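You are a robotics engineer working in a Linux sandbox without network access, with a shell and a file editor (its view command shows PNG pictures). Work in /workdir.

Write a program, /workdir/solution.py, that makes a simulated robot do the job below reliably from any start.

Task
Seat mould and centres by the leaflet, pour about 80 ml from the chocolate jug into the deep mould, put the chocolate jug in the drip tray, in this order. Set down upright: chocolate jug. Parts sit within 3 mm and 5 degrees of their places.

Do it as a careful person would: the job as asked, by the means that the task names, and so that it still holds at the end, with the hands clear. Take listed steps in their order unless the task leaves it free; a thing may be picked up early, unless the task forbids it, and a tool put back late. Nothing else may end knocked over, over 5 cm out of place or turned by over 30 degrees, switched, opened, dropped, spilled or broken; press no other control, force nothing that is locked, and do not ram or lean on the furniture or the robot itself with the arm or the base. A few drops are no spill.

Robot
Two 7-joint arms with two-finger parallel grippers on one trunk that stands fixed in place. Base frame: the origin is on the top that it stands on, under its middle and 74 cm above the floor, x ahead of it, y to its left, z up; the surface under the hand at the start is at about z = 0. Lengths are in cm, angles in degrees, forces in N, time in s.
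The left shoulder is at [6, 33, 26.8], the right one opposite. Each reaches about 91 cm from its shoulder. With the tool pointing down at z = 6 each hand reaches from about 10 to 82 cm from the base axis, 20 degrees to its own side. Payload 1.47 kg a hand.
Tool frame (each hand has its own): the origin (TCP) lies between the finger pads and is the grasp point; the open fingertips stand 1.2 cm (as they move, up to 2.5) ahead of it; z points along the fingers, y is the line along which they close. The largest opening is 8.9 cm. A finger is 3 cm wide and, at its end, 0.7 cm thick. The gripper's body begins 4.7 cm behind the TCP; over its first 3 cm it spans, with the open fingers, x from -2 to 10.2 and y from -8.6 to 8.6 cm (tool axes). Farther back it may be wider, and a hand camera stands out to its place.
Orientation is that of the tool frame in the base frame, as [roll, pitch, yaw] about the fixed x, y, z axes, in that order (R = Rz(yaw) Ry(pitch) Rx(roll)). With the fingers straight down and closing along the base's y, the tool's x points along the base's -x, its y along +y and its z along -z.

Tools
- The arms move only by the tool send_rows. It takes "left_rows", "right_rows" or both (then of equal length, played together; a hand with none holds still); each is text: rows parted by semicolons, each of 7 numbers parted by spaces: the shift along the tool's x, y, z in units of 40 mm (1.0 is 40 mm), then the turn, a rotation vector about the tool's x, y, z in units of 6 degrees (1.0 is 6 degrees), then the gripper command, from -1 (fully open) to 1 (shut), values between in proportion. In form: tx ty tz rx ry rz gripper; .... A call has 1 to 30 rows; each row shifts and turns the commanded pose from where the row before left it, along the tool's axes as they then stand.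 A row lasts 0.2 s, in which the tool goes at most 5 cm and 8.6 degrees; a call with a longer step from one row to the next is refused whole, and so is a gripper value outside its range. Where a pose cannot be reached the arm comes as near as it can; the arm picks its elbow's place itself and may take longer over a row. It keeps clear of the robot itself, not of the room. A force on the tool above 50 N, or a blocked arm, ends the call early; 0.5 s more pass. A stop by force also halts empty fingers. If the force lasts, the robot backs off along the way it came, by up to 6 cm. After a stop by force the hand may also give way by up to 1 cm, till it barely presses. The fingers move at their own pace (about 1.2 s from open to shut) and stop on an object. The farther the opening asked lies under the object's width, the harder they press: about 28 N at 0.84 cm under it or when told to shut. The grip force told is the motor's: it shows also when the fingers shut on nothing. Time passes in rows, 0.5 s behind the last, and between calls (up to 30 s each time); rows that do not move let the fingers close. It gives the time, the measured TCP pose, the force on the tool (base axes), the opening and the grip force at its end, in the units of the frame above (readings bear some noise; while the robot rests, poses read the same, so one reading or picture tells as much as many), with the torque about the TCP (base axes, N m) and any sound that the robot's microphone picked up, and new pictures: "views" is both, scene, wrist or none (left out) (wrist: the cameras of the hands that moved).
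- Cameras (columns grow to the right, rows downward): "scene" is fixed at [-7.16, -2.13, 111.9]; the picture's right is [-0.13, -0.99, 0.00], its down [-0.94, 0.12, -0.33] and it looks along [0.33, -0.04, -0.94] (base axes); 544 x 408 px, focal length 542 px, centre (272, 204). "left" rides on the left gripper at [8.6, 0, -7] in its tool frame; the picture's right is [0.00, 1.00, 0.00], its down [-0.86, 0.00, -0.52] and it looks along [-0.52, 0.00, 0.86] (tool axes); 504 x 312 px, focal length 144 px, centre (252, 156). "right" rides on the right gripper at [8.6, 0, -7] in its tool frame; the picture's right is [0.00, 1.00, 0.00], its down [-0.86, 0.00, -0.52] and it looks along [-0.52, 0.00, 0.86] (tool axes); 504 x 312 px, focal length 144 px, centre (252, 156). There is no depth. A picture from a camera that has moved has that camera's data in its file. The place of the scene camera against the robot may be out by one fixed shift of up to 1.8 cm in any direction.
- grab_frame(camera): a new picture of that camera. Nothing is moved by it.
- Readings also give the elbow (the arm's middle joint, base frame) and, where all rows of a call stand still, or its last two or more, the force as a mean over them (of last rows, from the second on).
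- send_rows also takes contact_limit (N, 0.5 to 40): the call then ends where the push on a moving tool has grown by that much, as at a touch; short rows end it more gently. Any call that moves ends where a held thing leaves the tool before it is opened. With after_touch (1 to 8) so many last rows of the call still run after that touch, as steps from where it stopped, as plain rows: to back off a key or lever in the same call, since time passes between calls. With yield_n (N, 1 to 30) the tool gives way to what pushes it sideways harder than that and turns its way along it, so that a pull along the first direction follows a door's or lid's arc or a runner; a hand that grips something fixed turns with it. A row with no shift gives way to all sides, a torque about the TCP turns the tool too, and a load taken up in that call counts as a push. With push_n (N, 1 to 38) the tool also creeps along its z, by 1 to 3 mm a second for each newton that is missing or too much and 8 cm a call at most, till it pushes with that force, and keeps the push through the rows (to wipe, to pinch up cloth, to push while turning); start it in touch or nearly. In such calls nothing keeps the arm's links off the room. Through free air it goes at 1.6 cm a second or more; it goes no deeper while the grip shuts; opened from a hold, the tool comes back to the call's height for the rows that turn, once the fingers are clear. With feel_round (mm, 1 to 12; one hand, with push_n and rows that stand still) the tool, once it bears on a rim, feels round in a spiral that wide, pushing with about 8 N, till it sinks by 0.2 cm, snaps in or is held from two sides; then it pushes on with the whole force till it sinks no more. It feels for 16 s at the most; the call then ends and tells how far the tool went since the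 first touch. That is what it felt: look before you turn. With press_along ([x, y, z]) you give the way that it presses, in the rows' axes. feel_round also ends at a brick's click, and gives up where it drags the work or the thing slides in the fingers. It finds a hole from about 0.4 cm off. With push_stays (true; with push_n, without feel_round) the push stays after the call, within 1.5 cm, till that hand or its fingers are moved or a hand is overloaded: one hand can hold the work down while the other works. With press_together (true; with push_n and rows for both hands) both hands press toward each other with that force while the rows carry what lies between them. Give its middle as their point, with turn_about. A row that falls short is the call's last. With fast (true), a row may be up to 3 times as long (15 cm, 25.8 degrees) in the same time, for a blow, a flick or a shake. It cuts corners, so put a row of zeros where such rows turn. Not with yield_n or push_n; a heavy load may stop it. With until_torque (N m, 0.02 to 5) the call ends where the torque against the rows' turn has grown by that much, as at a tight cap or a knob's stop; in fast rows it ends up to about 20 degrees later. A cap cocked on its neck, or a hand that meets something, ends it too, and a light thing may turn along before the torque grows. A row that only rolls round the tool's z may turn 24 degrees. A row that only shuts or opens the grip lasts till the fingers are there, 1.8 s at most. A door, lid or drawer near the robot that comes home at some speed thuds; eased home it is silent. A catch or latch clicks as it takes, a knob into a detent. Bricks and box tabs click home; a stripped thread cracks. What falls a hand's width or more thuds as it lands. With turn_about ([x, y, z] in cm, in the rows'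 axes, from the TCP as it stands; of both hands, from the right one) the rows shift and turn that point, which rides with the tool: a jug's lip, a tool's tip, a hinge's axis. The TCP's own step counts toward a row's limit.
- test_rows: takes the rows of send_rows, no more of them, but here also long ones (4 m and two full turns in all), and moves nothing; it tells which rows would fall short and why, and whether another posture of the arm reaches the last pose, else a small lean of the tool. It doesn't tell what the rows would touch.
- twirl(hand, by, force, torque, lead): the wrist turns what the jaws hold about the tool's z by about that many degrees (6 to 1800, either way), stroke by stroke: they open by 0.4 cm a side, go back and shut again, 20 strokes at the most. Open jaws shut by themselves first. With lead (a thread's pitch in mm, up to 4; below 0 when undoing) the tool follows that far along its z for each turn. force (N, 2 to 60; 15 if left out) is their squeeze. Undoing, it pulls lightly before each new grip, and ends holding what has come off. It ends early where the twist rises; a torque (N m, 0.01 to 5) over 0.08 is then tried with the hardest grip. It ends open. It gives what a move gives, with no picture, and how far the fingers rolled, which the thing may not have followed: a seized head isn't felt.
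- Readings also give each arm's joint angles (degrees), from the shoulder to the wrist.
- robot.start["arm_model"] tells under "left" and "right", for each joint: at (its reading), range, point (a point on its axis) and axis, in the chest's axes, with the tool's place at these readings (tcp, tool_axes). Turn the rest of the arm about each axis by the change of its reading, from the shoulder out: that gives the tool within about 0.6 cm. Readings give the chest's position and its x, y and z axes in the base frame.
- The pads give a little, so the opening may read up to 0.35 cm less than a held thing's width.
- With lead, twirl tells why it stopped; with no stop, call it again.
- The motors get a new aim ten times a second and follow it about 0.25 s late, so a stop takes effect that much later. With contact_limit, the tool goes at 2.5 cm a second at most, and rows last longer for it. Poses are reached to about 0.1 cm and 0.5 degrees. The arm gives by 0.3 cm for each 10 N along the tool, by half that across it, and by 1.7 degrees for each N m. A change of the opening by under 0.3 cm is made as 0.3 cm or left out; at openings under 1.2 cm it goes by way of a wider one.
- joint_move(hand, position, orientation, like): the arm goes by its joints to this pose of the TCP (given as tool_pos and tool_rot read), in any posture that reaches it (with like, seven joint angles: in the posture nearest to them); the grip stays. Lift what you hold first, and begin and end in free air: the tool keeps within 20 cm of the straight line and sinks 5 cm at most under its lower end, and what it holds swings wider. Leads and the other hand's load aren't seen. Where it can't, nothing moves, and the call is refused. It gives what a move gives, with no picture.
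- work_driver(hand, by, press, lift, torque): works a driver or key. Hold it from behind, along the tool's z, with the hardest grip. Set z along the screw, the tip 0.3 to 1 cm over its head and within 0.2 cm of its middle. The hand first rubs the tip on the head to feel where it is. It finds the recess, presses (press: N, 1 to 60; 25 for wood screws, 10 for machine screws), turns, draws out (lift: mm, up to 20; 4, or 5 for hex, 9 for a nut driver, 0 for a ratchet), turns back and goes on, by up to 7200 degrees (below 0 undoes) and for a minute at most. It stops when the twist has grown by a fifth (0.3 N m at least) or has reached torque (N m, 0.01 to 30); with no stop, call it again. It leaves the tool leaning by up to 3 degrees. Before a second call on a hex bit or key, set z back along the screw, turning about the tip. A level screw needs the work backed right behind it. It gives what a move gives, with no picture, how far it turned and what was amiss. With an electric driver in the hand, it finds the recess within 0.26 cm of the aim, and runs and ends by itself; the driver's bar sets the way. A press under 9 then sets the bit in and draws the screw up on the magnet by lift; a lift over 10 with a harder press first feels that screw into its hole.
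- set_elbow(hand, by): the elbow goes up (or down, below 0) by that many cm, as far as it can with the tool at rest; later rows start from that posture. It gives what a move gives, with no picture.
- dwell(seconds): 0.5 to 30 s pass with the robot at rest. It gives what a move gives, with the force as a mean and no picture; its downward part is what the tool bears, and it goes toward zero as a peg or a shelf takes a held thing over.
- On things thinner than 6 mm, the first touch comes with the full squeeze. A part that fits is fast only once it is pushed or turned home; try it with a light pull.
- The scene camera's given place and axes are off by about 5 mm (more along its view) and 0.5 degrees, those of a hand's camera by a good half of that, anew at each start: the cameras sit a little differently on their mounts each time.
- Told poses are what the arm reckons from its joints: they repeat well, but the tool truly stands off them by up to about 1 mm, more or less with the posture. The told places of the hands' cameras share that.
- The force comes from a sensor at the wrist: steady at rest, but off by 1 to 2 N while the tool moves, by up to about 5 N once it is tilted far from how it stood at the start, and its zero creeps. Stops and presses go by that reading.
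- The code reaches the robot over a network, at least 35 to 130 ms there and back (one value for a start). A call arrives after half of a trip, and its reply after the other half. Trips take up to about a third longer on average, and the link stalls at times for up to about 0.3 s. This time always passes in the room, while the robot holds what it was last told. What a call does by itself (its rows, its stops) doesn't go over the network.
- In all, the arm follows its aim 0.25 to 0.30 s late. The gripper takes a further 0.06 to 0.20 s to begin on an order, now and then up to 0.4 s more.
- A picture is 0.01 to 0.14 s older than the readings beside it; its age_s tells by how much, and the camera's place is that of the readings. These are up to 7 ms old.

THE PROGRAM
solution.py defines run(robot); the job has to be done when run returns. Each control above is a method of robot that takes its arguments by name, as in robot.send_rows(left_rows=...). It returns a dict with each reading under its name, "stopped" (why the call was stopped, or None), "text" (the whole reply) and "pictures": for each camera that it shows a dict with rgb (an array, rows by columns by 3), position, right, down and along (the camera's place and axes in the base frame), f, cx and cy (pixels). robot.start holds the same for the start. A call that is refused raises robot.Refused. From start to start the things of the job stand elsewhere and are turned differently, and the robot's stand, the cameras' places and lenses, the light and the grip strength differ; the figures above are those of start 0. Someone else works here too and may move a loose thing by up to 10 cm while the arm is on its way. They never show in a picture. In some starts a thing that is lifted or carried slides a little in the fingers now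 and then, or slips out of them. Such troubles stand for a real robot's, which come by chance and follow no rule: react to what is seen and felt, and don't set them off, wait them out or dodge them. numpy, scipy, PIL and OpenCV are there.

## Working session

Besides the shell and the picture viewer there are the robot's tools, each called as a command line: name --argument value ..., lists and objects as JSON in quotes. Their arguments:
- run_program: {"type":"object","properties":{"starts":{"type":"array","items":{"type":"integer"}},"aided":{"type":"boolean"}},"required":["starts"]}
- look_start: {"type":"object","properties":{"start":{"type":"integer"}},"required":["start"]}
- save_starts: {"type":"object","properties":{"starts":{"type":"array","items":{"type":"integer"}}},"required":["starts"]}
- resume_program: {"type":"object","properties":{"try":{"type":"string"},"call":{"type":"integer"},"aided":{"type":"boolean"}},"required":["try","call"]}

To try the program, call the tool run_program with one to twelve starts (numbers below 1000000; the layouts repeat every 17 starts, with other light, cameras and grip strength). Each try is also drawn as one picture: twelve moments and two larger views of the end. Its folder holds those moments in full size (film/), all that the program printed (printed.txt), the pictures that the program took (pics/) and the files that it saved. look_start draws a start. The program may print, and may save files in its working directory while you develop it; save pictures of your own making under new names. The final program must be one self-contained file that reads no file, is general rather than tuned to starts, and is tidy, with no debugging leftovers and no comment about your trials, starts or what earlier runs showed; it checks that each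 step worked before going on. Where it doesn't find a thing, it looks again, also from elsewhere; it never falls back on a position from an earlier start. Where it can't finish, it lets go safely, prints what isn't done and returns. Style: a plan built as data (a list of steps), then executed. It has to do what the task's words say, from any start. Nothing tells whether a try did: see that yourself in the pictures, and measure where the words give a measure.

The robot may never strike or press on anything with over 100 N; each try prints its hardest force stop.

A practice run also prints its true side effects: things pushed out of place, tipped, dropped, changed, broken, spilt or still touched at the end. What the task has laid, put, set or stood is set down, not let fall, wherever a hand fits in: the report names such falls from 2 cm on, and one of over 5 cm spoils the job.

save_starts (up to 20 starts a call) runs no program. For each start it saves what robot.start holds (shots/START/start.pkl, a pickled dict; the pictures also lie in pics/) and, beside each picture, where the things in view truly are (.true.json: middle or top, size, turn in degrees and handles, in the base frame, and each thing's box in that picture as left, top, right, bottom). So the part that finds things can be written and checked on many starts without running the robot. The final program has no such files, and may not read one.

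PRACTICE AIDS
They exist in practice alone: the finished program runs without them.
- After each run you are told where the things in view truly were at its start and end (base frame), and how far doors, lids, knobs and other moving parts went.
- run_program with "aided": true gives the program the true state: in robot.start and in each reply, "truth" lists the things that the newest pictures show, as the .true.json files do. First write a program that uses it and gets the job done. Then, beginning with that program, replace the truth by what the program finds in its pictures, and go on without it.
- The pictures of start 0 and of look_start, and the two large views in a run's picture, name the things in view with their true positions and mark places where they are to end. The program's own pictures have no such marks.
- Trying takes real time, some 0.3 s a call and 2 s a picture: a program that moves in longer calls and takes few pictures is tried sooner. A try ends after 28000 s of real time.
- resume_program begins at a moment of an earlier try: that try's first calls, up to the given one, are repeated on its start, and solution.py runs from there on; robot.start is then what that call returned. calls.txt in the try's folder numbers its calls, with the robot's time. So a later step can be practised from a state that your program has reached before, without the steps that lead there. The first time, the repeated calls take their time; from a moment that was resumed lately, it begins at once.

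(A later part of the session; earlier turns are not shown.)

```bash
cd /workdir && cat src/40_arms.py
```

```text
# ---------------------------------------------------------------- the arms

TRAVEL_ROOM, WIDE_BERTH = 1.0, 3.5  # the least gap round a moving hand, and the gap that an empty one tries to keep
LINK_ROOM = 0.8
SHOULDER_BULGE, PARKED_RADIUS = 8.7, 6.4
HOVER = 4.0
SHOULDER_UP = -np.eye(7)[1]
MOST_EFFORT, MOST_USES = 3.0, 4
STEADY, GENTLE, SLOW, CREEP = (2.0, 6.0), (1.0, 4.0), (0.45, 1.2), (0.18, 1.0)  # cm and degrees a row


def as_path(poses):
    """Poses as the lines (x, y, z, heading, pitch) of an array."""
    path = np.array([[*pose.pos, pose.heading, pose.pitch] for pose in poses])
    path[:, 3] = np.unwrap(path[:, 3], period=360)
    return path


def paced(path, pace):
    """The poses along a path in equal steps of at most pace = (cm, degrees), without its start."""
    steps = np.diff(path, axis=0)
    marks = np.cumsum([0, *np.maximum(length(steps[:, :3]) / pace[0], length(steps[:, 3:]) / pace[1]) + 1e-6])
    stops = np.linspace(0, marks[-1], int(marks[-1]) + 2)[1:]
    lines = np.stack([np.interp(stops, marks, column) for column in path.T], 1)
    return [Pose(line[:3], *line[3:]) for line in lines]


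def frames_of(poses):
    return [pose.frame for pose in poses]


def detours(start, goal):
    """Lists of poses by which to go from one pose to another: directly, then up, across and down."""
    yield [start, goal]
    top = max(start.pos[2], goal.pos[2])
    for height in [top] + [height for height in (11, 15, 23, 37) if height > top + 1]:
        raised = [replace(pose, pos=at_height(pose.pos, height)) for pose in (start, goal) if height > pose.pos[2] + 0.5]
        if raised:
            yield [start, *raised, goal]


class Arm:
    """One arm with its hand and camera."""

    def __init__(self, rig, hand):
        self.rig, self.hand = rig, hand
        self.model = Kinematics(rig.robot.start, hand)
        self.camera = Camera()
        self.asked = FULL_OPENING
        self.held, self.hold, self.origin, self.width = None, None, None, 0.0
        self.sightings = []
        self.home = Pose(self.model.shoulder * Y + (48, 0, 37), 0.0, 10.0)
        postures = self.model.postures(self.home.frame)
        self.home_posture = postures[self.model.strain(postures).argmin()]
        links = self.model.links(self.home_posture[None])[0]
        housing = self.model.shoulder - SHOULDER_BULGE * self.model.side * Y
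        self.parked = np.vstack([links, np.linspace(housing, links[0], 7)[:-1], (housing + self.model.shoulder) / 2,
                                 self.home.frame.out(grid([0], [-5, 5], [-3, -10]))])

    # What the arm knows

    def reading(self, name):
        return self.rig.readings[f"{self.hand}_{name}"]

    @property
    def frame(self):
        rot = Rotation.from_euler("xyz", self.reading("tool_rot"), degrees=True).as_matrix()
        return Frame(np.array(self.reading("tool_pos")), rot)

    @property
    def pose(self):
        return Pose.of(self.frame)

    @property
    def posture(self):
        return np.array(self.reading("joint angles"))

    @property
    def has_jug(self):
        return self.held is not None and self.held.name == "jug"

    def azimuth(self, point):
        return bearing(point - self.model.shoulder)

    def twist(self, pose):
        return wrap(pose.heading - self.azimuth(pose.pos))

    def unhandiness(self, point):
        return abs(apart(point, self.model.shoulder) - 45) / 25 + 0.4 * (self is not self.rig.active)

    # What it could do

    def gaps(self, points, touching=()):
        """How far points are from everything but the load and what may be touched, with the other arm at its home."""
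        between = length(points[..., None, :] - self.rig.other(self).parked).min(-1) - PARKED_RADIUS
        return np.minimum(self.rig.gaps(points, (self.held, *touching)), between)

    def rooms(self, frames, opening=None, touching=()):
        """The gap round the hand at each frame: as it is, with what it holds, or else empty at that opening."""
        spheres, inland = hand_spheres(self.asked if opening is None else opening), np.inf
        if self.held and opening is None:
            load = self.hold.out(np.concatenate([part.skin(0.8) for part in self.held.parts]))
            spheres = np.concatenate([spheres, np.pad(load, ((0, 0), (0, 1)))])
            inland = self.rig.inland(np.array([frame.out(self.hold.pos) for frame in frames])) - 2
        points = np.array([frame.out(spheres[:, :3]) for frame in frames])
        return np.minimum((self.gaps(points, touching) - spheres[:, 3]).min(1), inland)

    def room(self, frames, opening=None, touching=()):
        return self.rooms(frames, opening, touching).min()

    @property
    def berth(self):
        return TRAVEL_ROOM if self.held else WIDE_BERTH

    def clears(self, frames, berth):
        """Whether a way keeps a gap round the hand, as far as its ends allow."""
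        rooms, places = self.rooms(frames), np.array([frame.pos for frame in frames])
        allowed = [rooms[end] - 0.1 + 0.2 * length(places - places[end]) for end in (0, -1)]
        return all(rooms >= np.min(allowed, 0).clip(max=berth))

    def link_room(self, postures):
        """The least gap round the arm in each of some postures."""
        return self.gaps(self.model.links(postures)).min(-1) - LINK_RADIUS

    def links_clear(self, postures):
        """Whether the arm keeps its distance through some postures, as far as the first allows."""
        rooms = self.link_room(postures)
        return rooms.min() > min(LINK_ROOM, rooms[0] - 0.1)

    def easiest(self, pose, near=None):
        """The easiest posture for a pose that keeps the arm clear, and its effort: infinite if there is none."""
        postures = self.model.postures(pose.frame)
        efforts = self.model.strain(postures)
        postures, efforts = postures[efforts < MOST_EFFORT], efforts[efforts < MOST_EFFORT]
        if not len(postures):
            return None, np.inf
        room = self.link_room(postures)
        efforts = np.where(room > LINK_ROOM + 0.3, efforts + ramp(room, 4.0, LINK_ROOM), np.inf)
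        best = (efforts + (0 if near is None else (abs(postures - near).max(1) / 200) ** 2)).argmin()
        return postures[best], efforts[best]

    def effort(self, *poses):
        """How awkward the worst of some poses is for this arm."""
        worst = 0.0
        for pose in poses:
            worst = max(worst, self.easiest(pose)[1]) if worst < np.inf else worst
        return worst

    def toil(self, pose, opening, touching=(), least=0.03):
        """How awkward and how tight it is to come down on a pose with the empty hand; infinite if it cannot be done."""
        room = self.room(frames_of([pose.raised(by) for by in (0, 1.5, HOVER)]), opening, touching)
        return self.effort(pose, pose.raised(HOVER)) + 1.5 * ramp(room, 0.9, 0) if room > least else np.inf

    def can_follow(self, poses, posture):
        """Whether rows from a posture through some poses keep the joints off their ends and the arm off everything."""
        postures = np.vstack([posture, self.model.track(posture, frames_of(poses))])
        return (self.model.slack(postures[1:]).min() > 4 and abs(np.diff(postures, axis=0)).max() < 30
                and self.model.strain(postures[1:]).max() < MOST_EFFORT + 2 and self.links_clear(postures))

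    def posture_for(self, pose, then=(), near=None):
        """An easy posture for a pose from which rows can go on through some more; None if there is none."""
        poses = [pose, *paced(as_path([pose, *then]), STEADY)]
        for back in (poses[:1], poses[::-1]):
            posture, effort = self.easiest(back[0], near)
            if effort < np.inf:
                posture = self.model.track(posture, frames_of(back))[-1]
                if self.can_follow(poses, posture):
                    return posture
        return None

    def can_swing(self, a, b, widest, berth):
        """Whether, between two postures, the arm and the hand keep clear and a jug stays level."""
        postures = np.linspace(a, b, int(abs(a - b).max() / 2) + 3)
        frames = self.model.tools(postures)
        if self.has_jug and max((frame @ self.hold).tilt for frame in frames) > 20:
            return False
        return (self.stray(a, b) < widest and self.model.slack(b).min() > 4 and self.links_clear(postures)
                and self.clears(frames, berth))

    def stray(self, a, b):
        """How far the tool leaves its straight way between two postures; sinking under it counts fourfold."""
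        places = self.model.chain(np.linspace(a, b, 21))[0][:, 7]
        return max(length(places - np.linspace(places[0], places[-1], 21)).max(),
                   4 * (places[[0, -1], 2].min() - places[:, 2].min()))

    # Moving in rows

    def rows(self, poses):
        frames = [self.frame] + frames_of(poses)
        steps = [a.inverse() @ b for a, b in zip(frames, frames[1:])]
        return [[*step.pos / 4, *Rotation.from_matrix(step.rot).as_rotvec(degrees=True) / 6] for step in steps]

    def send(self, rows, **options):
        grip = 1 - 2 * self.asked / FULL_OPENING
        text = "; ".join(" ".join(f"{value:.5f}" for value in (*row, grip)) for row in rows)
        return self.rig.call("send_rows", **{f"{self.hand}_rows": text}, **options)["stopped"]

    def play(self, poses, **options):
        """Goes through poses, one a row, and returns why it stopped early, if it did."""
        levelling = np.array(self.rows([self.pose])[0])
        if length(levelling) > 0.5:
            count = int(length(levelling)) + 1
            self.send([levelling / count] * count)
        for first in range(0, len(poses), 29):
            stopped = self.send(self.rows(poses[first:first + 29]) + [[0] * 6], **options)
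            if stopped:
                return stopped
        return None

    def confirm(self, goal, stopped):
        if stopped or length(self.frame.pos - goal.pos) > 1.0:
            raise Setback(f"the {self.hand} arm did not get through: {stopped or 'it fell short'}")

    def follow(self, path, pace):
        poses = paced(path, pace)
        self.confirm(poses[-1], self.play(poses))

    def escort(self, path):
        """Follows a path with the jug in short, guarded stretches and looks after each whether it has slid."""
        poses = paced(path, GENTLE)
        for first in range(0, len(poses), 4):
            stretch = poses[first:first + 4]
            self.confirm(stretch[-1], self.play(stretch, contact_limit=5.0))
            self.check_jug()

    def line(self, goal, pace=STEADY):
        self.follow(as_path([self.pose, goal]), pace)

    def rise(self, by, pace=STEADY):
        self.line(self.pose.raised(by), pace)

    def feel(self, goal, limit, creep=1.8):
        """Goes down to a pose, the last stretch very slowly, until it meets that force; returns whether it did."""
        start = self.pose
        brink = goal.raised(np.clip(start.pos[2] - goal.pos[2], 0, creep))
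        poses = paced(as_path([start, brink]), SLOW) + paced(as_path([brink, goal]), CREEP)
        return bool(self.play(poses, contact_limit=limit))

    def settle(self, goal):
        """Makes up for what the arm has missed a pose by."""
        for _ in range(3):
            if apart(self.frame.pos, goal.pos) > 0.04:
                self.line(goal, CREEP)

    def sweep(self, start, goal, bulge=0.0):
        """A path between two poses that bulges to its left by so much, with the hand turning evenly on the arm."""
        shares = np.linspace(0, 1, 25)[:, None]
        left = unit(np.cross(Z, goal.pos - start.pos))
        points = start.pos + shares * (goal.pos - start.pos) + bulge * np.sin(np.pi * shares) * left
        heading = np.unwrap([self.azimuth(point) for point in points], period=360)
        heading += np.linspace(self.twist(start), self.twist(goal), 25)
        return np.column_stack([points, heading, np.linspace(start.pitch, goal.pitch, 25)])

    def row_way(self, goal, then=(), ceiling=np.inf):
        """The legs of the lowest clear way in rows to a pose, from which they can go on; None if there is none."""
        start = self.pose
        bulges = [bulge for bulge in (0, 5, -5, 10, -10, 16, -16, 24, -24) if abs(bulge) <= apart(start.pos, goal.pos)]
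        ways = [stops for stops in detours(start, goal) if max(stop.pos[2] for stop in stops) < ceiling]
        onward = paced(as_path([goal, *then]), STEADY)
        for stops, bulge, late in itertools.product(ways, bulges, range(1 + (abs(goal.pitch - start.pitch) > 30))):
            if late:
                arrival = next(i for i, stop in enumerate(stops) if i and apart(stop.pos, goal.pos) < 0.01)
                stops = [*stops[:arrival], replace(stops[arrival], pitch=start.pitch), *stops[arrival:]]
            legs = [self.sweep(a, b, bulge) for a, b in zip(stops, stops[1:])]
            poses = paced(np.concatenate(legs), (1.2, 5.0))
            if self.clears(frames_of([start, *poses]), self.berth) and self.can_follow(poses + onward, self.posture):
                return legs
        return None

    # Moving by the joints

    def swing(self, posture):
        """Goes into a posture; a wide swing is made in halves."""
        if self.stray(self.posture, posture) > 16:
            self.swing((self.posture + posture) / 2)
            return self.swing(posture)
        goal = self.model.tools(posture[None])[0]
        orientation = Rotation.from_matrix(goal.rot).as_euler("xyz", degrees=True)
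        reply = self.rig.call("joint_move", hand=self.hand, position=goal.pos.tolist(),
                              orientation=orientation.tolist(), like=posture.tolist())
        self.confirm(goal, reply["stopped"])
        if self.has_jug:
            self.check_jug()

    def routes(self, goal, then):
        """Lists of postures by which the arm might swing to a pose, the lowest and shortest first."""
        start = self.pose
        *halfway, heading, pitch = self.sweep(start, goal)[12]
        ways = list(detours(start, goal))
        ways += [[start, Pose(at_height(halfway, z), heading, pitch), goal] for z in (15, 25, 37)]
        ways += [[*out, *back[1:]] for out in detours(start, self.home) for back in detours(self.home, goal)]
        for stops in ways:
            postures = [self.posture]
            for stop in stops[1:]:
                postures.append(self.posture_for(stop, then if stop is goal else (), postures[-1]))
                if postures[-1] is None:
                    break
            else:
                yield postures
                if len(postures) == 2:
                    a, b = postures
                    yield from ([a, a + lift, b + lift, b] for lift in np.outer((15, 30), SHOULDER_UP))

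    def joint_way(self, goal, then=()):
        """The postures of a clear way by the joints to a pose, for choice without wide swings; None if there is none."""
        limits = (16, self.berth), (40, self.berth), (40, TRAVEL_ROOM)
        for (widest, berth), routes in zip(limits, itertools.tee(self.routes(goal, then), len(limits))):
            for postures in routes:
                rooms = self.rooms(self.model.tools(np.array(postures)))
                if (rooms.min() > min(TRAVEL_ROOM, rooms[0], rooms[-1]) - 0.1
                        and all(self.can_swing(a, b, widest, berth) for a, b in zip(postures, postures[1:]))):
                    return postures[1:]
        return None

    def grow(self, tree, aim, steps):
        """Adds to a tree of ways some short swings toward a posture; returns the way that gets nearest."""
        way = min(tree, key=lambda way: length(way[-1] - aim))
        for _ in range(steps):
            posture = way[-1] + (aim - way[-1]) * 15 / max(abs(aim - way[-1]).max(), 15)
            if not (length(aim - way[-1]) > 0.1 and self.room(self.model.tools(posture[None])) > TRAVEL_ROOM
                    and self.can_swing(way[-1], posture, 16, TRAVEL_ROOM)):
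                break
            way = [*way, posture]
            tree.append(way)
        return way

    def winding_way(self, goal, then=()):
        """The postures of a way out of or into a tight place, searched for at random from both ends; or None."""
        end, random = self.posture_for(goal, then), np.random.default_rng(0)
        if end is None:
            return None
        trees = [[self.posture]], [[end]]
        for first in [0, 1] * 200:
            aim = random.dirichlet([0.5] * 3) @ [self.posture, end, self.home_posture] + random.normal(0, 20, 7)
            one = self.grow(trees[first], aim, 2)
            other = self.grow(trees[1 - first], one[-1], 20)
            if length(one[-1] - other[-1]) <= 0.1:
                return self.shortened((one + other[-2::-1])[::-1 if first else 1])
        return None

    def shortened(self, postures):
        """The postures after the first that a way cannot do without."""
        skip = next(i for i in range(len(postures) - 1, 0, -1)
                    if i == 1 or self.can_swing(postures[0], postures[i], 16, self.berth))
        return [postures[skip], *(self.shortened(postures[skip:]) if skip < len(postures) - 1 else ())]

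    # Getting somewhere

    def travel(self, goal, then=(), pace=STEADY):
        """Goes to a pose in free air: with a load for choice in rows, which keep it level, else by the joints."""
        follow = self.escort if self.has_jug else lambda leg: self.follow(leg, pace)
        means = [(self.joint_way, self.swing), (self.row_way, follow)]
        for plan, move in [*means[::-1 if self.held else 1], (self.winding_way, self.swing)]:
            way = plan(goal, then)
            if way:
                with suppress(Blocked):
                    for part in way:
                        move(part)
                    return
        raise Blocked(f"the {self.hand} arm finds no clear way to {np.round(goal.pos)}")

    def go(self, goal, then=(), pace=STEADY):
        self.rig.give_way_to(self)
        self.travel(goal, then, pace)

    def withdraw(self):
        """Rises until the hand and its load are in free air."""
        rooms = self.rooms([self.pose.raised(by).frame for by in range(14)])
        height = np.argmax(rooms > min(self.berth + 0.2, rooms.max() - 0.05))
        if height:
            self.rise(height, GENTLE)

    def go_home(self):
        if length(self.frame.pos - self.home.pos) > 1:
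            self.travel(self.home)

    # The hand and its camera

    def grip(self, opening):
        if opening != self.asked:
            self.asked = opening
            self.send([[0] * 6])

    def squeeze(self):
        """The grip force; a small one is read several times."""
        forces = [self.reading("grasp_force")]
        while np.mean(forces) < 1.0 - 0.2 * len(forces) and len(forces) < 4:
            self.rig.dwell(0.5)
            forces.append(self.reading("grasp_force"))
        return np.mean(forces)

    def is_gripping(self):
        return self.reading("opening") > max(self.width - 0.6, 1.2) and self.squeeze() > 0.18

    def take(self, thing):
        """Notes that a thing rides with the hand, as it now stands to it."""
        if thing is not self.held:
            self.origin, self.width, self.sightings = thing.frame, self.reading("opening"), []
        self.held, self.hold = thing, self.frame.inverse() @ thing.frame

    def sight_jug(self):
        """Measures how the jug sits in the hand and returns how far that is from before."""
        view, jug = self.look().past_fingers(), self.held
        found = slid_jug(view, jug.frame)
        if found.support < 0.45:
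            raise Setback("the jug does not sit in the hand as it should")
        slide, jug.frame = length(found.frame.pos - jug.frame.pos), found.frame
        self.take(jug)
        self.sightings.append((view, jug.frame))
        return slide

    def check_jug(self):
        if self.sight_jug() > 0.35:
            raise Setback("the jug has slid in the hand")

    def let_go(self, opening):
        self.held = None
        self.grip(opening)

    def look(self):
        picture = self.rig.call("grab_frame", camera=self.hand)["pictures"][self.hand]
        return View(picture, self.camera, self.frame, self.reading("opening"))


class Rig:
    """The robot, its latest readings and the things round it."""

    def __init__(self, robot):
        self.robot, self.readings = robot, dict(robot.start)
        self.arms = [Arm(self, "left"), Arm(self, "right")]
        self.active, self.chosen, self.last_choice = None, Counter(), None
        self.table, self.things = None, []
        self.fixtures = [Thing("trunk", ORIGIN, TRUNK)]
        self.fixtures += [Thing("arm base", Frame.level(at_height(arm.model.shoulder, 0), 0), ARM_BASE)
                          for arm in self.arms]

    def call(self, control, **arguments):
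        try:
            reply = getattr(self.robot, control)(**arguments)
        except self.robot.Refused as refusal:
            raise Blocked(f"{control} was refused: {refusal}") from None
        self.readings.update(reply)
        for arm in self.arms:
            if arm.held:
                arm.held.frame = arm.frame @ arm.hold
        return reply

    def dwell(self, seconds):
        self.call("dwell", seconds=seconds)

    def gaps(self, points, touching=()):
        """How far points are from the table, the fixtures and all things but those that may be touched."""
        gaps = np.full(points.shape[:-1], np.inf) if TABLE in touching else points[..., 2]
        low, high = points.reshape(-1, 3).min(0), points.reshape(-1, 3).max(0)
        for thing in self.things + self.fixtures:
            near = length(thing.frame.pos - np.clip(thing.frame.pos, low, high)) < thing.radius + 10
            if near and thing not in touching:
                gaps = np.minimum(gaps, thing.distance(points))
        return gaps

    def inland(self, points):
        """How far points are inside the table's edge."""
        return -flat_distance(self.table.parts, self.table.frame.into(points))

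    def other(self, arm):
        return self.arms[arm is self.arms[0]]

    def give_way_to(self, arm):
        """Sends the other arm home before this one works."""
        self.other(arm).go_home()
        self.active = arm

    def observe(self, point, distance, heading=None, pitch=10.0, arms=None):
        """Looks at a point from about that distance, heading and pitch; at pitch 10 straight from above."""
        options = []
        for arm, farther, turned, tipped in itertools.product(arms or self.arms, (0, 6, 14), range(-180, 180, 20),
                                                              (0, -15, 15, 30)):
            facing = turned + (arm.azimuth(point) if heading is None else heading)
            pose = pose_with(CAMERA_PLACE + (distance + farther) * SIGHT_LINE, point, facing, pitch + tipped)
            cost = farther / 3 + abs(tipped) / 10 + abs(turned) / (150 if heading is None else 40)
            options.append((cost + arm.unhandiness(point), arm, pose))
        feasible = ((arm, pose) for _, arm, pose in sorted(options, key=lambda option: option[0])
                    if arm.room([pose.frame]) > TRAVEL_ROOM + 0.5 and arm.effort(pose) < 1.6)
        for arm, pose in itertools.islice(feasible, 6):
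            with suppress(Blocked):
                arm.go(pose)
                return arm.look()
        raise Blocked(f"no hand can look at {np.round(point)}")

    def choose(self, options):
        """The cheapest of some (cost, arm, pose, ...); one that was chosen before counts as dearer each time."""
        def key(option):
            _, arm, pose = option[:3]
            return arm.hand, *np.round([*pose.pos / 2, pose.heading % 360 / 30, pose.pitch / 10])

        options = [option for option in options if option[0] < np.inf and self.chosen[key(option)] < MOST_USES]
        if not options:
            return None
        best = min(options, key=lambda option: option[0] + 0.6 * self.chosen[key(option)])
        self.last_choice = key(best)
        self.chosen[self.last_choice] += 1
        return best[1:]

    def rule_out_last_choice(self):
        self.chosen[self.last_choice] = MOST_USES
```

```bash
cd /workdir && cat src/50_bench.py src/55_handling.py src/60_mould.py src/90_plan.py
```

```text
# ---------------------------------------------------------------- what is on the table

OVERLOOKS = ((48, 33, 0, 10), (46, 12, -15, -12), (62, 14, -10, 30))  # x, y, heading and pitch of the left hand
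LEAST_SUPPORT = {"carrier": 0.7, "board": 0.6, "tray": 0.55, "mould": 0.5, "jug": 0.5}
SEATED = Frame.level(CARRIER.high * Z, 0)  # the mould, in the carrier's axes


def seat(cavity):
    """Where the middle of a centre belongs, in the mould's axes."""
    pocket = CAVITIES[cavity]
    return np.array([pocket.x, pocket.y, pocket.low - CENTRE.low])


class Bench(Rig):
    """The robot with all that it has found and done."""

    def __init__(self, robot):
        super().__init__(robot)
        self.recipe, self.views = [], []
        self.seated, self.mould_in_doubt = {}, False
        self.first_fill = None

    def __getitem__(self, name):
        return next(thing for thing in self.things if thing.name == name)

    @property
    def centres(self):
        return [thing for thing in self.things if thing.name in LOOKS]

    def screens(self, thing):
        """The things that may hide part of a thing."""
        return [other for other in self.things if other is not thing and other.name in ("mould", "jug", *LOOKS)
                and other.distance(thing.frame.pos) < thing.radius + 5]

    def floor(self, points):
        """The height of what a centre would stand on."""
        heights = np.zeros(points.shape[:-1])
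        for name, part in (("board", BOARD), ("carrier", CARRIER), ("mould", replace(MOULD, high=CAVITY.high))):
            frame = self[name].frame
            heights = np.where(flat_distance([part], frame.into(points)) < 0, frame.pos[2] + part.high, heights)
        in_cavity = flat_distance(CAVITIES.values(), self["mould"].frame.into(points)) < 0
        return heights - in_cavity * (CAVITY.high - CAVITY.low)

    def free_places(self, near, clearance, but=None):
        """Places on the bare table with so much room round them, the nearest first."""
        points = grid(range(12, 80, 3), range(-60, 61, 3), [0.0])
        points = points[np.minimum(self.inland(points) - 2, self.gaps(points + 0.5 * Z, (TABLE, but))) > clearance]
        return points[length(points - at_height(near, 0)).argsort()]

    # Looking for things

    def overview(self):
        views = []
        for arm in self.arms:
            for x, y, heading, pitch in OVERLOOKS:
                side = arm.model.side
                with suppress(Blocked):
                    arm.go(Pose(np.array([x, side * y, arm.home.pos[2]]), side * heading, pitch))
                    views.append(arm.look())
        return views

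    def lookouts(self, distance, near):
        """Views of one part of the table after another."""
        points = grid(range(14, 100, 22), range(-55, 56, 22), [0.0])
        points = points[self.table.distance(points) < 1]
        for point in points[length(points - near).argsort()]:
            with suppress(Blocked):
                yield self.observe(point, distance)

    def find(self, name, views):
        """Where on the table a thing is; while some views do not show it, more are taken from elsewhere."""
        views, lookouts = list(views), self.lookouts(42, self.table.frame.pos)
        while True:
            chart = Chart(views[-8:])
            frame = spot(name, chart, self.table.distance(chart.points) < 0.01)
            if frame:
                return frame
            views.append(next(lookouts, None))
            if views[-1] is None:
                raise Setback(f"the {name} is nowhere to be seen")

    def measure(self, thing, views, ways=LEVEL, reaches=(6, 3, 2)):
        """Corrects a thing's frame from some views and returns whether they bear it out."""
        squashed = thing.name == "mould" and any(arm.held is thing for arm in self.arms)
        shape = SHAPES["held mould" if squashed else thing.name]
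        found = best_of(fit(shape, thing.frame, views, ways, some, self.screens(thing)) for some in (reaches, (3, 2)))
        if found.support < LEAST_SUPPORT[thing.name] or found.count < 30:
            return False
        thing.frame = found.frame
        return True

    def check_place(self, name, view, ways=LEVEL, leeway=0.6, reaches=(6, 3, 2)):
        """Measures a thing again, which has to be about where it was."""
        thing = self[name]
        before = thing.frame
        if not self.measure(thing, [view], ways, reaches) or apart(thing.frame.pos, before.pos) > leeway:
            thing.frame = before
            raise Setback(f"the {name} is not where it was")

    def locate(self, name, distance=22.0):
        """Looks at a thing from above, wherever it has got to, measures it and returns the view."""
        thing = self[name]
        for farther in (0, 0, 12, None, 0):
            if farther is None:
                self.move(thing, self.find(name, self.overview()))
                continue
            aim = at_height(thing.frame.pos, SIGNS[name].height)
            view = self.observe(aim, distance + farther)
            frame = spot(name, Chart.around([view], aim, 28, 0.4))
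            if frame:
                self.move(thing, frame)
                ways = FREE if name == "mould" else LEVEL
                if apart(frame.pos, aim) < 4 and self.measure(thing, [view], ways, (8, 5, 3, 2)):
                    if name == "jug":
                        self.orient_jug(view)
                    return view
        raise Setback(f"the {name} cannot be made out")

    def orient_jug(self, view):
        """Measures the jug anew, on the table or in the tray, with its spout wherever that fits best."""
        jug = self["jug"]
        place = at_height(jug.frame.pos, TRAY_FLOOR * (self["tray"].distance(jug.frame.pos) < 0.5))
        place = fit(SHAPES["jug"], Frame.level(place, jug.frame.yaw), [view], SHIFTS[:2], (4, 2)).frame.pos
        jug.frame = best_of(fit(SHAPES["jug"], Frame.level(place, yaw), [view], LEVEL, (3, 2))
                            for yaw in range(0, 360, 12)).frame

    @staticmethod
    def move(thing, frame):
        """Notes a rough new place; all but the jug look the same when turned half round."""
        yaw = thing.frame.yaw + wrap(frame.yaw - thing.frame.yaw, 360 if thing.name == "jug" else 180)
        thing.frame = Frame.level(at_height(frame.pos, thing.frame.pos[2]), yaw)

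    # Keeping count of the centres

    def notice_centres(self, chart):
        """Adds the centres that a chart newly shows, forgets loose ones that it lacks, and returns its blobs."""
        allowed = self.table.distance(chart.points) < 0.01
        for thing in self.things + self.fixtures:
            if thing.name not in (*LOOKS, "board", "carrier", "tray", "mould"):
                allowed &= thing.distance(chart.points + 2 * Z) > (3.0 if thing.name == "jug" else 0.6)
        blobs = list(chart.centres(allowed))
        unseen = chart.points[np.isnan(chart.layer(green, 2.0))]
        for centre in self.centres:
            place = at_height(centre.frame.pos, 0)
            in_view = (length(place - chart.points.mean((0, 1))) < 0.3 * chart.step * len(chart.points)
                       and length(unseen - place).min(initial=9) > 1.5)
            there = any(kind == centre.name and apart(blob, place) < 2.0 for kind, blob in blobs)
            if in_view and not there and centre not in self.seated.values():
                self.things.remove(centre)
        for kind, blob in blobs:
            if all(apart(blob, centre.frame.pos) > 2.2 + 0.6 * (kind == centre.name) for centre in self.centres):
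                self.things.append(Thing(kind, Frame.level(at_height(blob, self.floor(blob) + 1), 0), (CENTRE,)))
        return blobs

    def loose_centre(self, kind):
        """The unseated centre of a kind that is nearest to the mould; if none is known, the table is searched."""
        mould = self["mould"].frame.pos
        lookouts = self.lookouts(26, mould)
        while True:
            loose = [centre for centre in self.centres if centre.name == kind and centre not in self.seated.values()]
            if loose:
                return min(loose, key=lambda centre: apart(centre.frame.pos, mould))
            view = next(lookouts, None)
            if view is None:
                raise Setback(f"no {kind} centre is left to be seen")
            self.notice_centres(Chart.around([view], view.frame.pos, 20, 0.3))

    def refit(self, centre, views):
        """Fits a centre again at the height and in the attitude that it is thought to have."""
        shape = SHAPES["standing centre" if centre.frame.tilt < 3 else "centre"]
        return fit(shape, centre.frame, views, sliding(centre.frame), (4, 2.5, 2), self.screens(centre))

    def study(self, centre):
        """Finds out exactly where and how a centre stands or lies, and returns the views that show it."""
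        blobs = []
        with suppress(Blocked):
            view = self.observe(centre.frame.pos, 17)
            blobs = [blob for kind, blob in self.notice_centres(Chart.around([view], centre.frame.pos, 14, 0.25))
                     if kind == centre.name and apart(blob, centre.frame.pos) < 2.0]
        if not blobs:
            self.things = [thing for thing in self.things if thing is not centre]
            raise Setback(f"the {centre.name} centre is not to be seen where it was")
        blob = min(blobs, key=lambda blob: apart(blob, centre.frame.pos))
        centre.frame = Frame.level(at_height(blob, self.floor(blob) + 1), 0)
        standing = self.refit(centre, [view])
        reach = 0.9 if self["mould"].distance(blob) < 2 else 2.0
        floors = self.floor(standing.frame.pos + reach * toward(np.arange(0, 360, 30)))
        lying = best_of(fit(SHAPES["centre"], frame, [view], ROLLING, (3, 2)) for frame in lying_at(centre.frame.pos))
        if standing.support > max(0.7, lying.support + 0.1) and np.ptp(floors) < 0.1:
            centre.frame = standing.frame
            return [view]

        views = [view]
        for turned in (0, 90):
            along = bearing(lying.frame.rot[:, 2]) + turned
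            heading = self.active.azimuth(blob) + wrap(along - self.active.azimuth(blob), 180)
            with suppress(Blocked):
                views.append(self.observe(centre.frame.pos, 16, heading, 45))
        best = best_of(fit(SHAPES["centre"], frame, views, ROUND, (4, 3, 2, 2), self.screens(centre))
                       for frame in (standing.frame, *lying_at(lying.frame.pos)))
        if best.support < 0.55:
            raise Setback(f"the {centre.name} centre cannot be made out")
        place, axis = best.frame.pos, best.frame.rot[:, 2] * np.sign(best.frame.rot[2, 2])
        lean, rest = np.degrees(np.arccos(axis[2])), self.floor(place) + 1
        if abs(place[2] - rest) < 0.4 and lean < 10:
            centre.frame = Frame.level(at_height(place, rest), 0)
            centre.frame = self.refit(centre, views).frame
        elif abs(place[2] - rest) < 0.4 and lean > 78:
            centre.frame = leaning(at_height(place, rest), bearing(axis), 90)
        else:
            centre.frame = leaning(place, bearing(axis), lean)
        return views


def leaning(place, heading, lean):
    return Frame(place, turn(Z, heading) @ turn(Y, lean))


def lying_at(place):
    return [leaning(place, heading, 90) for heading in range(0, 180, 30)]


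def survey(bench):
    """Finds the table, a wall by it and everything on it."""
    views = [arm.look() for arm in bench.arms]
    for arm in bench.arms:
        arm.go_home()
    views += bench.overview()
    chart = Chart(views)
    bench.table = chart.table()
    bench.fixtures = [thing for thing in bench.fixtures if thing.name != "wall"] + list(chart.walls(bench.table))
    bench.things = []
    for name in SIGNS:
        bench.things.append(Thing(name, bench.find(name, views), PARTS[name]))
    bench["leaflet"].frame @= SHEET_LEAN
    mould = bench["mould"]
    bench.things.append(Thing("rest", mould.frame, (MOULD_REST,)))
    mould.frame @= Frame.level(MOULD_REST.high * Z, 0)
    bench.notice_centres(Chart(views, step=0.4))
    bench.views = views


def calibrate_camera(bench, arm):
    """Learns how a camera sits on its hand by looking at the carrier from three sides."""
    carrier = bench["carrier"]
    views = [bench.observe(carrier.frame.pos, distance, arm.azimuth(carrier.frame.pos) + twist, pitch, [arm])
             for twist, distance, pitch in ((-90, 25, 10), (0, 21, 25), (90, 25, 10))]
    bench.move(carrier, bench.find("carrier", views))
    found = calibrate(SHAPES["carrier"], carrier.frame, views)
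    if found.support < 0.85:
        arm.camera.error = np.zeros(6)
        raise Setback("the carrier's outline is not clear")
    carrier.frame = found.frame
    bench.views += views


def study_leaflet(bench):
    sheet, views = bench["leaflet"].frame, []
    bench.measure(bench["board"], bench.views)
    for aim, distance, turned in (((6, 17, 0), 30, 0), ((8, 21, 0), 24, 20), ((0, 10, 0), 26, -20)):
        views.append(bench.observe(sheet.out(aim), distance, sheet.yaw + 90 + turned, 55))
        for some in (views[-1:], views):
            with suppress(Setback):
                bench.recipe = read_leaflet(some, sheet)
                return
    bench["leaflet"].frame = bench.find("leaflet", bench.overview()) @ SHEET_LEAN
    raise Setback("the leaflet cannot be read")
# ---------------------------------------------------------------- handling any thing

CARRYING_HEIGHT = 4.2  # of a load's underside: just clear of the centres
JUG_CARRYING_HEIGHT = 2.6  # just clear of the tray, so that the jug goes round the mould
OPENINGS = {"mould": 5.6, "jug": FULL_OPENING, **dict.fromkeys(LOOKS, 3.4)}


def underside(thing, frame):
    return min(frame.out(part.skin(0.4))[:, 2].min() for part in thing.parts)


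def holding_at(frame, hold):
    """The pose in which a hand with some hold has its load at a frame."""
    return Pose.of(frame @ hold.inverse())


def aloft(arm, pose):
    """The pose straight above another in which the load is at carrying height."""
    height = JUG_CARRYING_HEIGHT if arm.has_jug else CARRYING_HEIGHT
    return pose.raised(max(height - underside(arm.held, pose.frame @ arm.hold), 1.5))


def check_grip(arm):
    if not arm.is_gripping():
        raise Setback(f"the {arm.held.name} is not in the {arm.hand} hand")


def lift(arm):
    arm.line(aloft(arm, arm.pose), GENTLE)
    check_grip(arm)


def bring(arm, pose):
    """Takes the load to carrying height above a pose."""
    arm.go(aloft(arm, pose), [pose], STEADY if arm.held.name in LOOKS else GENTLE)
    check_grip(arm)


def lower(arm, pose, force=4.0, leeway=0.8):
    """Lowers the load until it is borne, which has to be at about that pose."""
    light, height = arm.held.name in LOOKS, pose.frame.out(arm.hold.pos)[2]
    touched = arm.feel(pose.raised(-0.03 if light else -0.6), force)
    if arm.has_jug:
        arm.sight_jug()
    if arm.held.frame.pos[2] > height + leeway or not (touched or light):
        raise Setback(f"the {arm.held.name} did not come to rest where it should")


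def set_down(arm, pose):
    bring(arm, pose)
    lower(arm, pose, leeway=0.5 if arm.has_jug else 0.8)
    arm.let_go(OPENINGS[arm.held.name])
    arm.withdraw()


def put_back(arm):
    """Sets the load down where it came from; the jug rather right where it is, if there is room."""
    thing, place = arm.held, arm.origin
    if arm.has_jug:
        arm.sight_jug()
        below = Frame.level(at_height(thing.frame.pos, 0), thing.frame.yaw)
        pose = holding_at(below, arm.hold)
        if arm.room([pose.frame], touching=(TABLE,)) > 1.2 and arm.toil(pose, FULL_OPENING, (thing,), 0.3) < np.inf:
            place = below
    arm.withdraw()
    set_down(arm, holding_at(place, arm.hold))


def resting_poses(bench, arm, thing, hold, pitch, clearance, twists):
    """A few poses in which a hand could set a thing down on a handy free place, the nearest first."""
    places = [place for place in bench.free_places(thing.frame.pos, clearance, thing)
              if 32 < apart(place, arm.model.shoulder) < 62]
    poses = (pose_with(hold.pos, place, arm.azimuth(place) + twist, pitch)
             for place, twist in itertools.product(places[:90:3], twists))
    poses = (pose.raised(-underside(thing, pose.frame @ hold)) for pose in poses)
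    opening = OPENINGS[thing.name]
    return list(itertools.islice((pose for pose in poses if arm.room([pose.frame], opening, (thing, TABLE)) > TRAVEL_ROOM
                                  and arm.toil(pose, opening, (thing,)) < 2.8), 16))


def handiest(arm, poses):
    """The first of some poses to which the load can be carried without going high."""
    low = (pose for ceiling in (12, 16) for pose in poses if arm.row_way(aloft(arm, pose), [pose], ceiling))
    return next(low, poses[0])


def recover(bench):
    """After a setback: puts what is still held back where it came from and frees the hands."""
    for arm in bench.arms:
        thing = arm.held
        for _ in range(3):
            if arm.held and arm.is_gripping():
                with suppress(Setback):
                    put_back(arm)
        if arm.held and arm.is_gripping():
            with suppress(Setback):
                arm.feel(arm.pose.raised(-underside(thing, thing.frame) - 0.3), 3.0)
        with suppress(Setback):
            if arm.held:
                arm.let_go(OPENINGS[thing.name])
                rest = bench.floor(thing.frame.pos) + 1 if thing.name in LOOKS else 0.0
                thing.frame = Frame.level(at_height(thing.frame.pos, rest), thing.frame.yaw)
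            arm.withdraw()
# ---------------------------------------------------------------- the mould


def mould_grip(mould, turned, pitch):
    """Astride the two long dividers, just short of the middle, with the fingertips on the cavities' floor."""
    heading, slant = mould.yaw + turned, np.radians(pitch)
    height = CAVITY.low + 0.55 * np.cos(slant) + FINGER_WIDTH / 2 * np.sin(slant)
    place = mould.out(height * Z - 2.15 * toward(turned))
    return pose_with((0, 0, fingertip(OPENINGS["mould"]) - 0.55), place, heading, pitch)


def mould_seat(bench, turned):
    return bench["carrier"].frame @ SEATED @ Frame.level(np.zeros(3), turned)


def mould_is_seated(bench, view):
    mould = bench["mould"]
    if not bench.measure(bench["carrier"], [view]):
        return False
    off = mould_seat(bench, 0).inverse() @ mould.frame
    if apart(off.pos, (0, 0)) > 0.22 or abs(off.pos[2]) > 0.35 or abs(wrap(off.yaw, 180)) > 2 or off.tilt > 2:
        return False
    mould.frame = Frame.level(at_height(mould.frame.pos, CARRIER.high), mould.frame.yaw)
    return True


def mould_ways(bench):
    mould = bench["mould"]
    touching = (mould, bench["carrier"], bench["rest"], TABLE)
    for arm, turned, pitch in itertools.product(bench.arms, (0, 180), (0, 10, 20)):
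        grip = mould_grip(mould.frame, turned, pitch)
        toil = arm.toil(grip, OPENINGS["mould"], touching) + pitch / 12
        for seat_turned in (0, 180) if toil < np.inf else ():
            goal = mould_grip(mould_seat(bench, seat_turned), turned, pitch)
            twisting = abs(arm.twist(goal) - arm.twist(grip)) / 100
            yield toil + arm.toil(goal, OPENINGS["mould"], touching) + twisting, arm, grip, turned, seat_turned


def measure_hold(bench, arm):
    """Looks how the mould sits in the hand."""
    if not bench.measure(arm.held, [arm.look()], FREE, (14, 8, 5, 3, 2)):
        raise Setback("the mould does not sit in the hand as it should")
    arm.take(arm.held)


def seat_mould(bench):
    mould = bench["mould"]
    if mould_is_seated(bench, bench.locate("mould")):
        return
    bench.locate("carrier", 26)
    way = bench.choose(mould_ways(bench))
    if not way:
        raise Setback("the mould is out of reach")
    arm, grip, turned, seat_turned = way
    arm.grip(OPENINGS["mould"])
    arm.go(grip.raised(HOVER + 1), [grip])
    bench.check_place("mould", arm.look())
    grip = mould_grip(mould.frame, turned, grip.pitch)
    if not arm.feel(grip.raised(-0.5), 3.0, 2.4) or arm.frame.pos[2] > grip.pos[2] + 0.5:
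        raise Setback("the fingers did not find the cavities' floor")
    arm.rise(0.22, CREEP)
    arm.grip(0.0)
    arm.take(mould)
    lift(arm)
    measure_hold(bench, arm)

    seat_frame = mould_seat(bench, seat_turned)
    bring(arm, holding_at(seat_frame, arm.hold))
    measure_hold(bench, arm)
    lower(arm, holding_at(seat_frame, arm.hold), 7.0, 1.1)
    arm.let_go(OPENINGS["mould"])
    arm.rise(HOVER, GENTLE)
    if not mould_is_seated(bench, bench.locate("mould")):
        raise Setback("the mould does not sit squarely on the carrier")
# ---------------------------------------------------------------- the plan

AMOUNT = 80.0


@dataclass(frozen=True)
class Step:
    text: str
    action: object
    arguments: tuple = ()
    attempts: int = 4


def clear_hands(bench):
    for arm in bench.arms:
        arm.withdraw()
        arm.go_home()


def preparation(bench):
    return [Step("find the things on the table", survey),
            *(Step(f"check the {arm.hand} camera", calibrate_camera, (arm,)) for arm in bench.arms),
            Step("read the leaflet", study_leaflet)]


def job(bench):
    return [Step("seat the mould on the carrier", seat_mould, attempts=6),
            *(Step(f"seat a {kind} centre in row {cavity[0] + 1}, place {cavity[1] + 1}", seat_centre, (kind, cavity), 8)
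              for cavity, kind in bench.recipe),
            Step("check that all centres are seated", check_centres),
            Step(f"pour {AMOUNT:.0f} ml into the mould", pour, (AMOUNT,), 6),
            Step("stand the jug in the drip tray", stand_jug_in_tray, attempts=6)]


def carry_out(bench, step):
    """Tries a step, freeing the hands after each setback, and returns whether it worked."""
    for _ in range(step.attempts):
        try:
            step.action(bench, *step.arguments)
            return True
        except Setback as setback:
            print(f"{step.text}: {setback}")
            if isinstance(setback, Blocked):
                bench.rule_out_last_choice()
            recover(bench)
    return False


def execute(bench, plan):
    """Carries out steps in their order and returns those that are left undone."""
    return list(itertools.dropwhile(lambda step: carry_out(bench, step), plan))


def run(robot):
    bench = Bench(robot)
    undone = execute(bench, preparation(bench))
    undone = undone + job(bench) if undone else execute(bench, job(bench))
    undone += execute(bench, [Step("take the hands clear", clear_hands)])
    print("Not done: " + "; ".join(step.text for step in undone) if undone else "All done.")
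```

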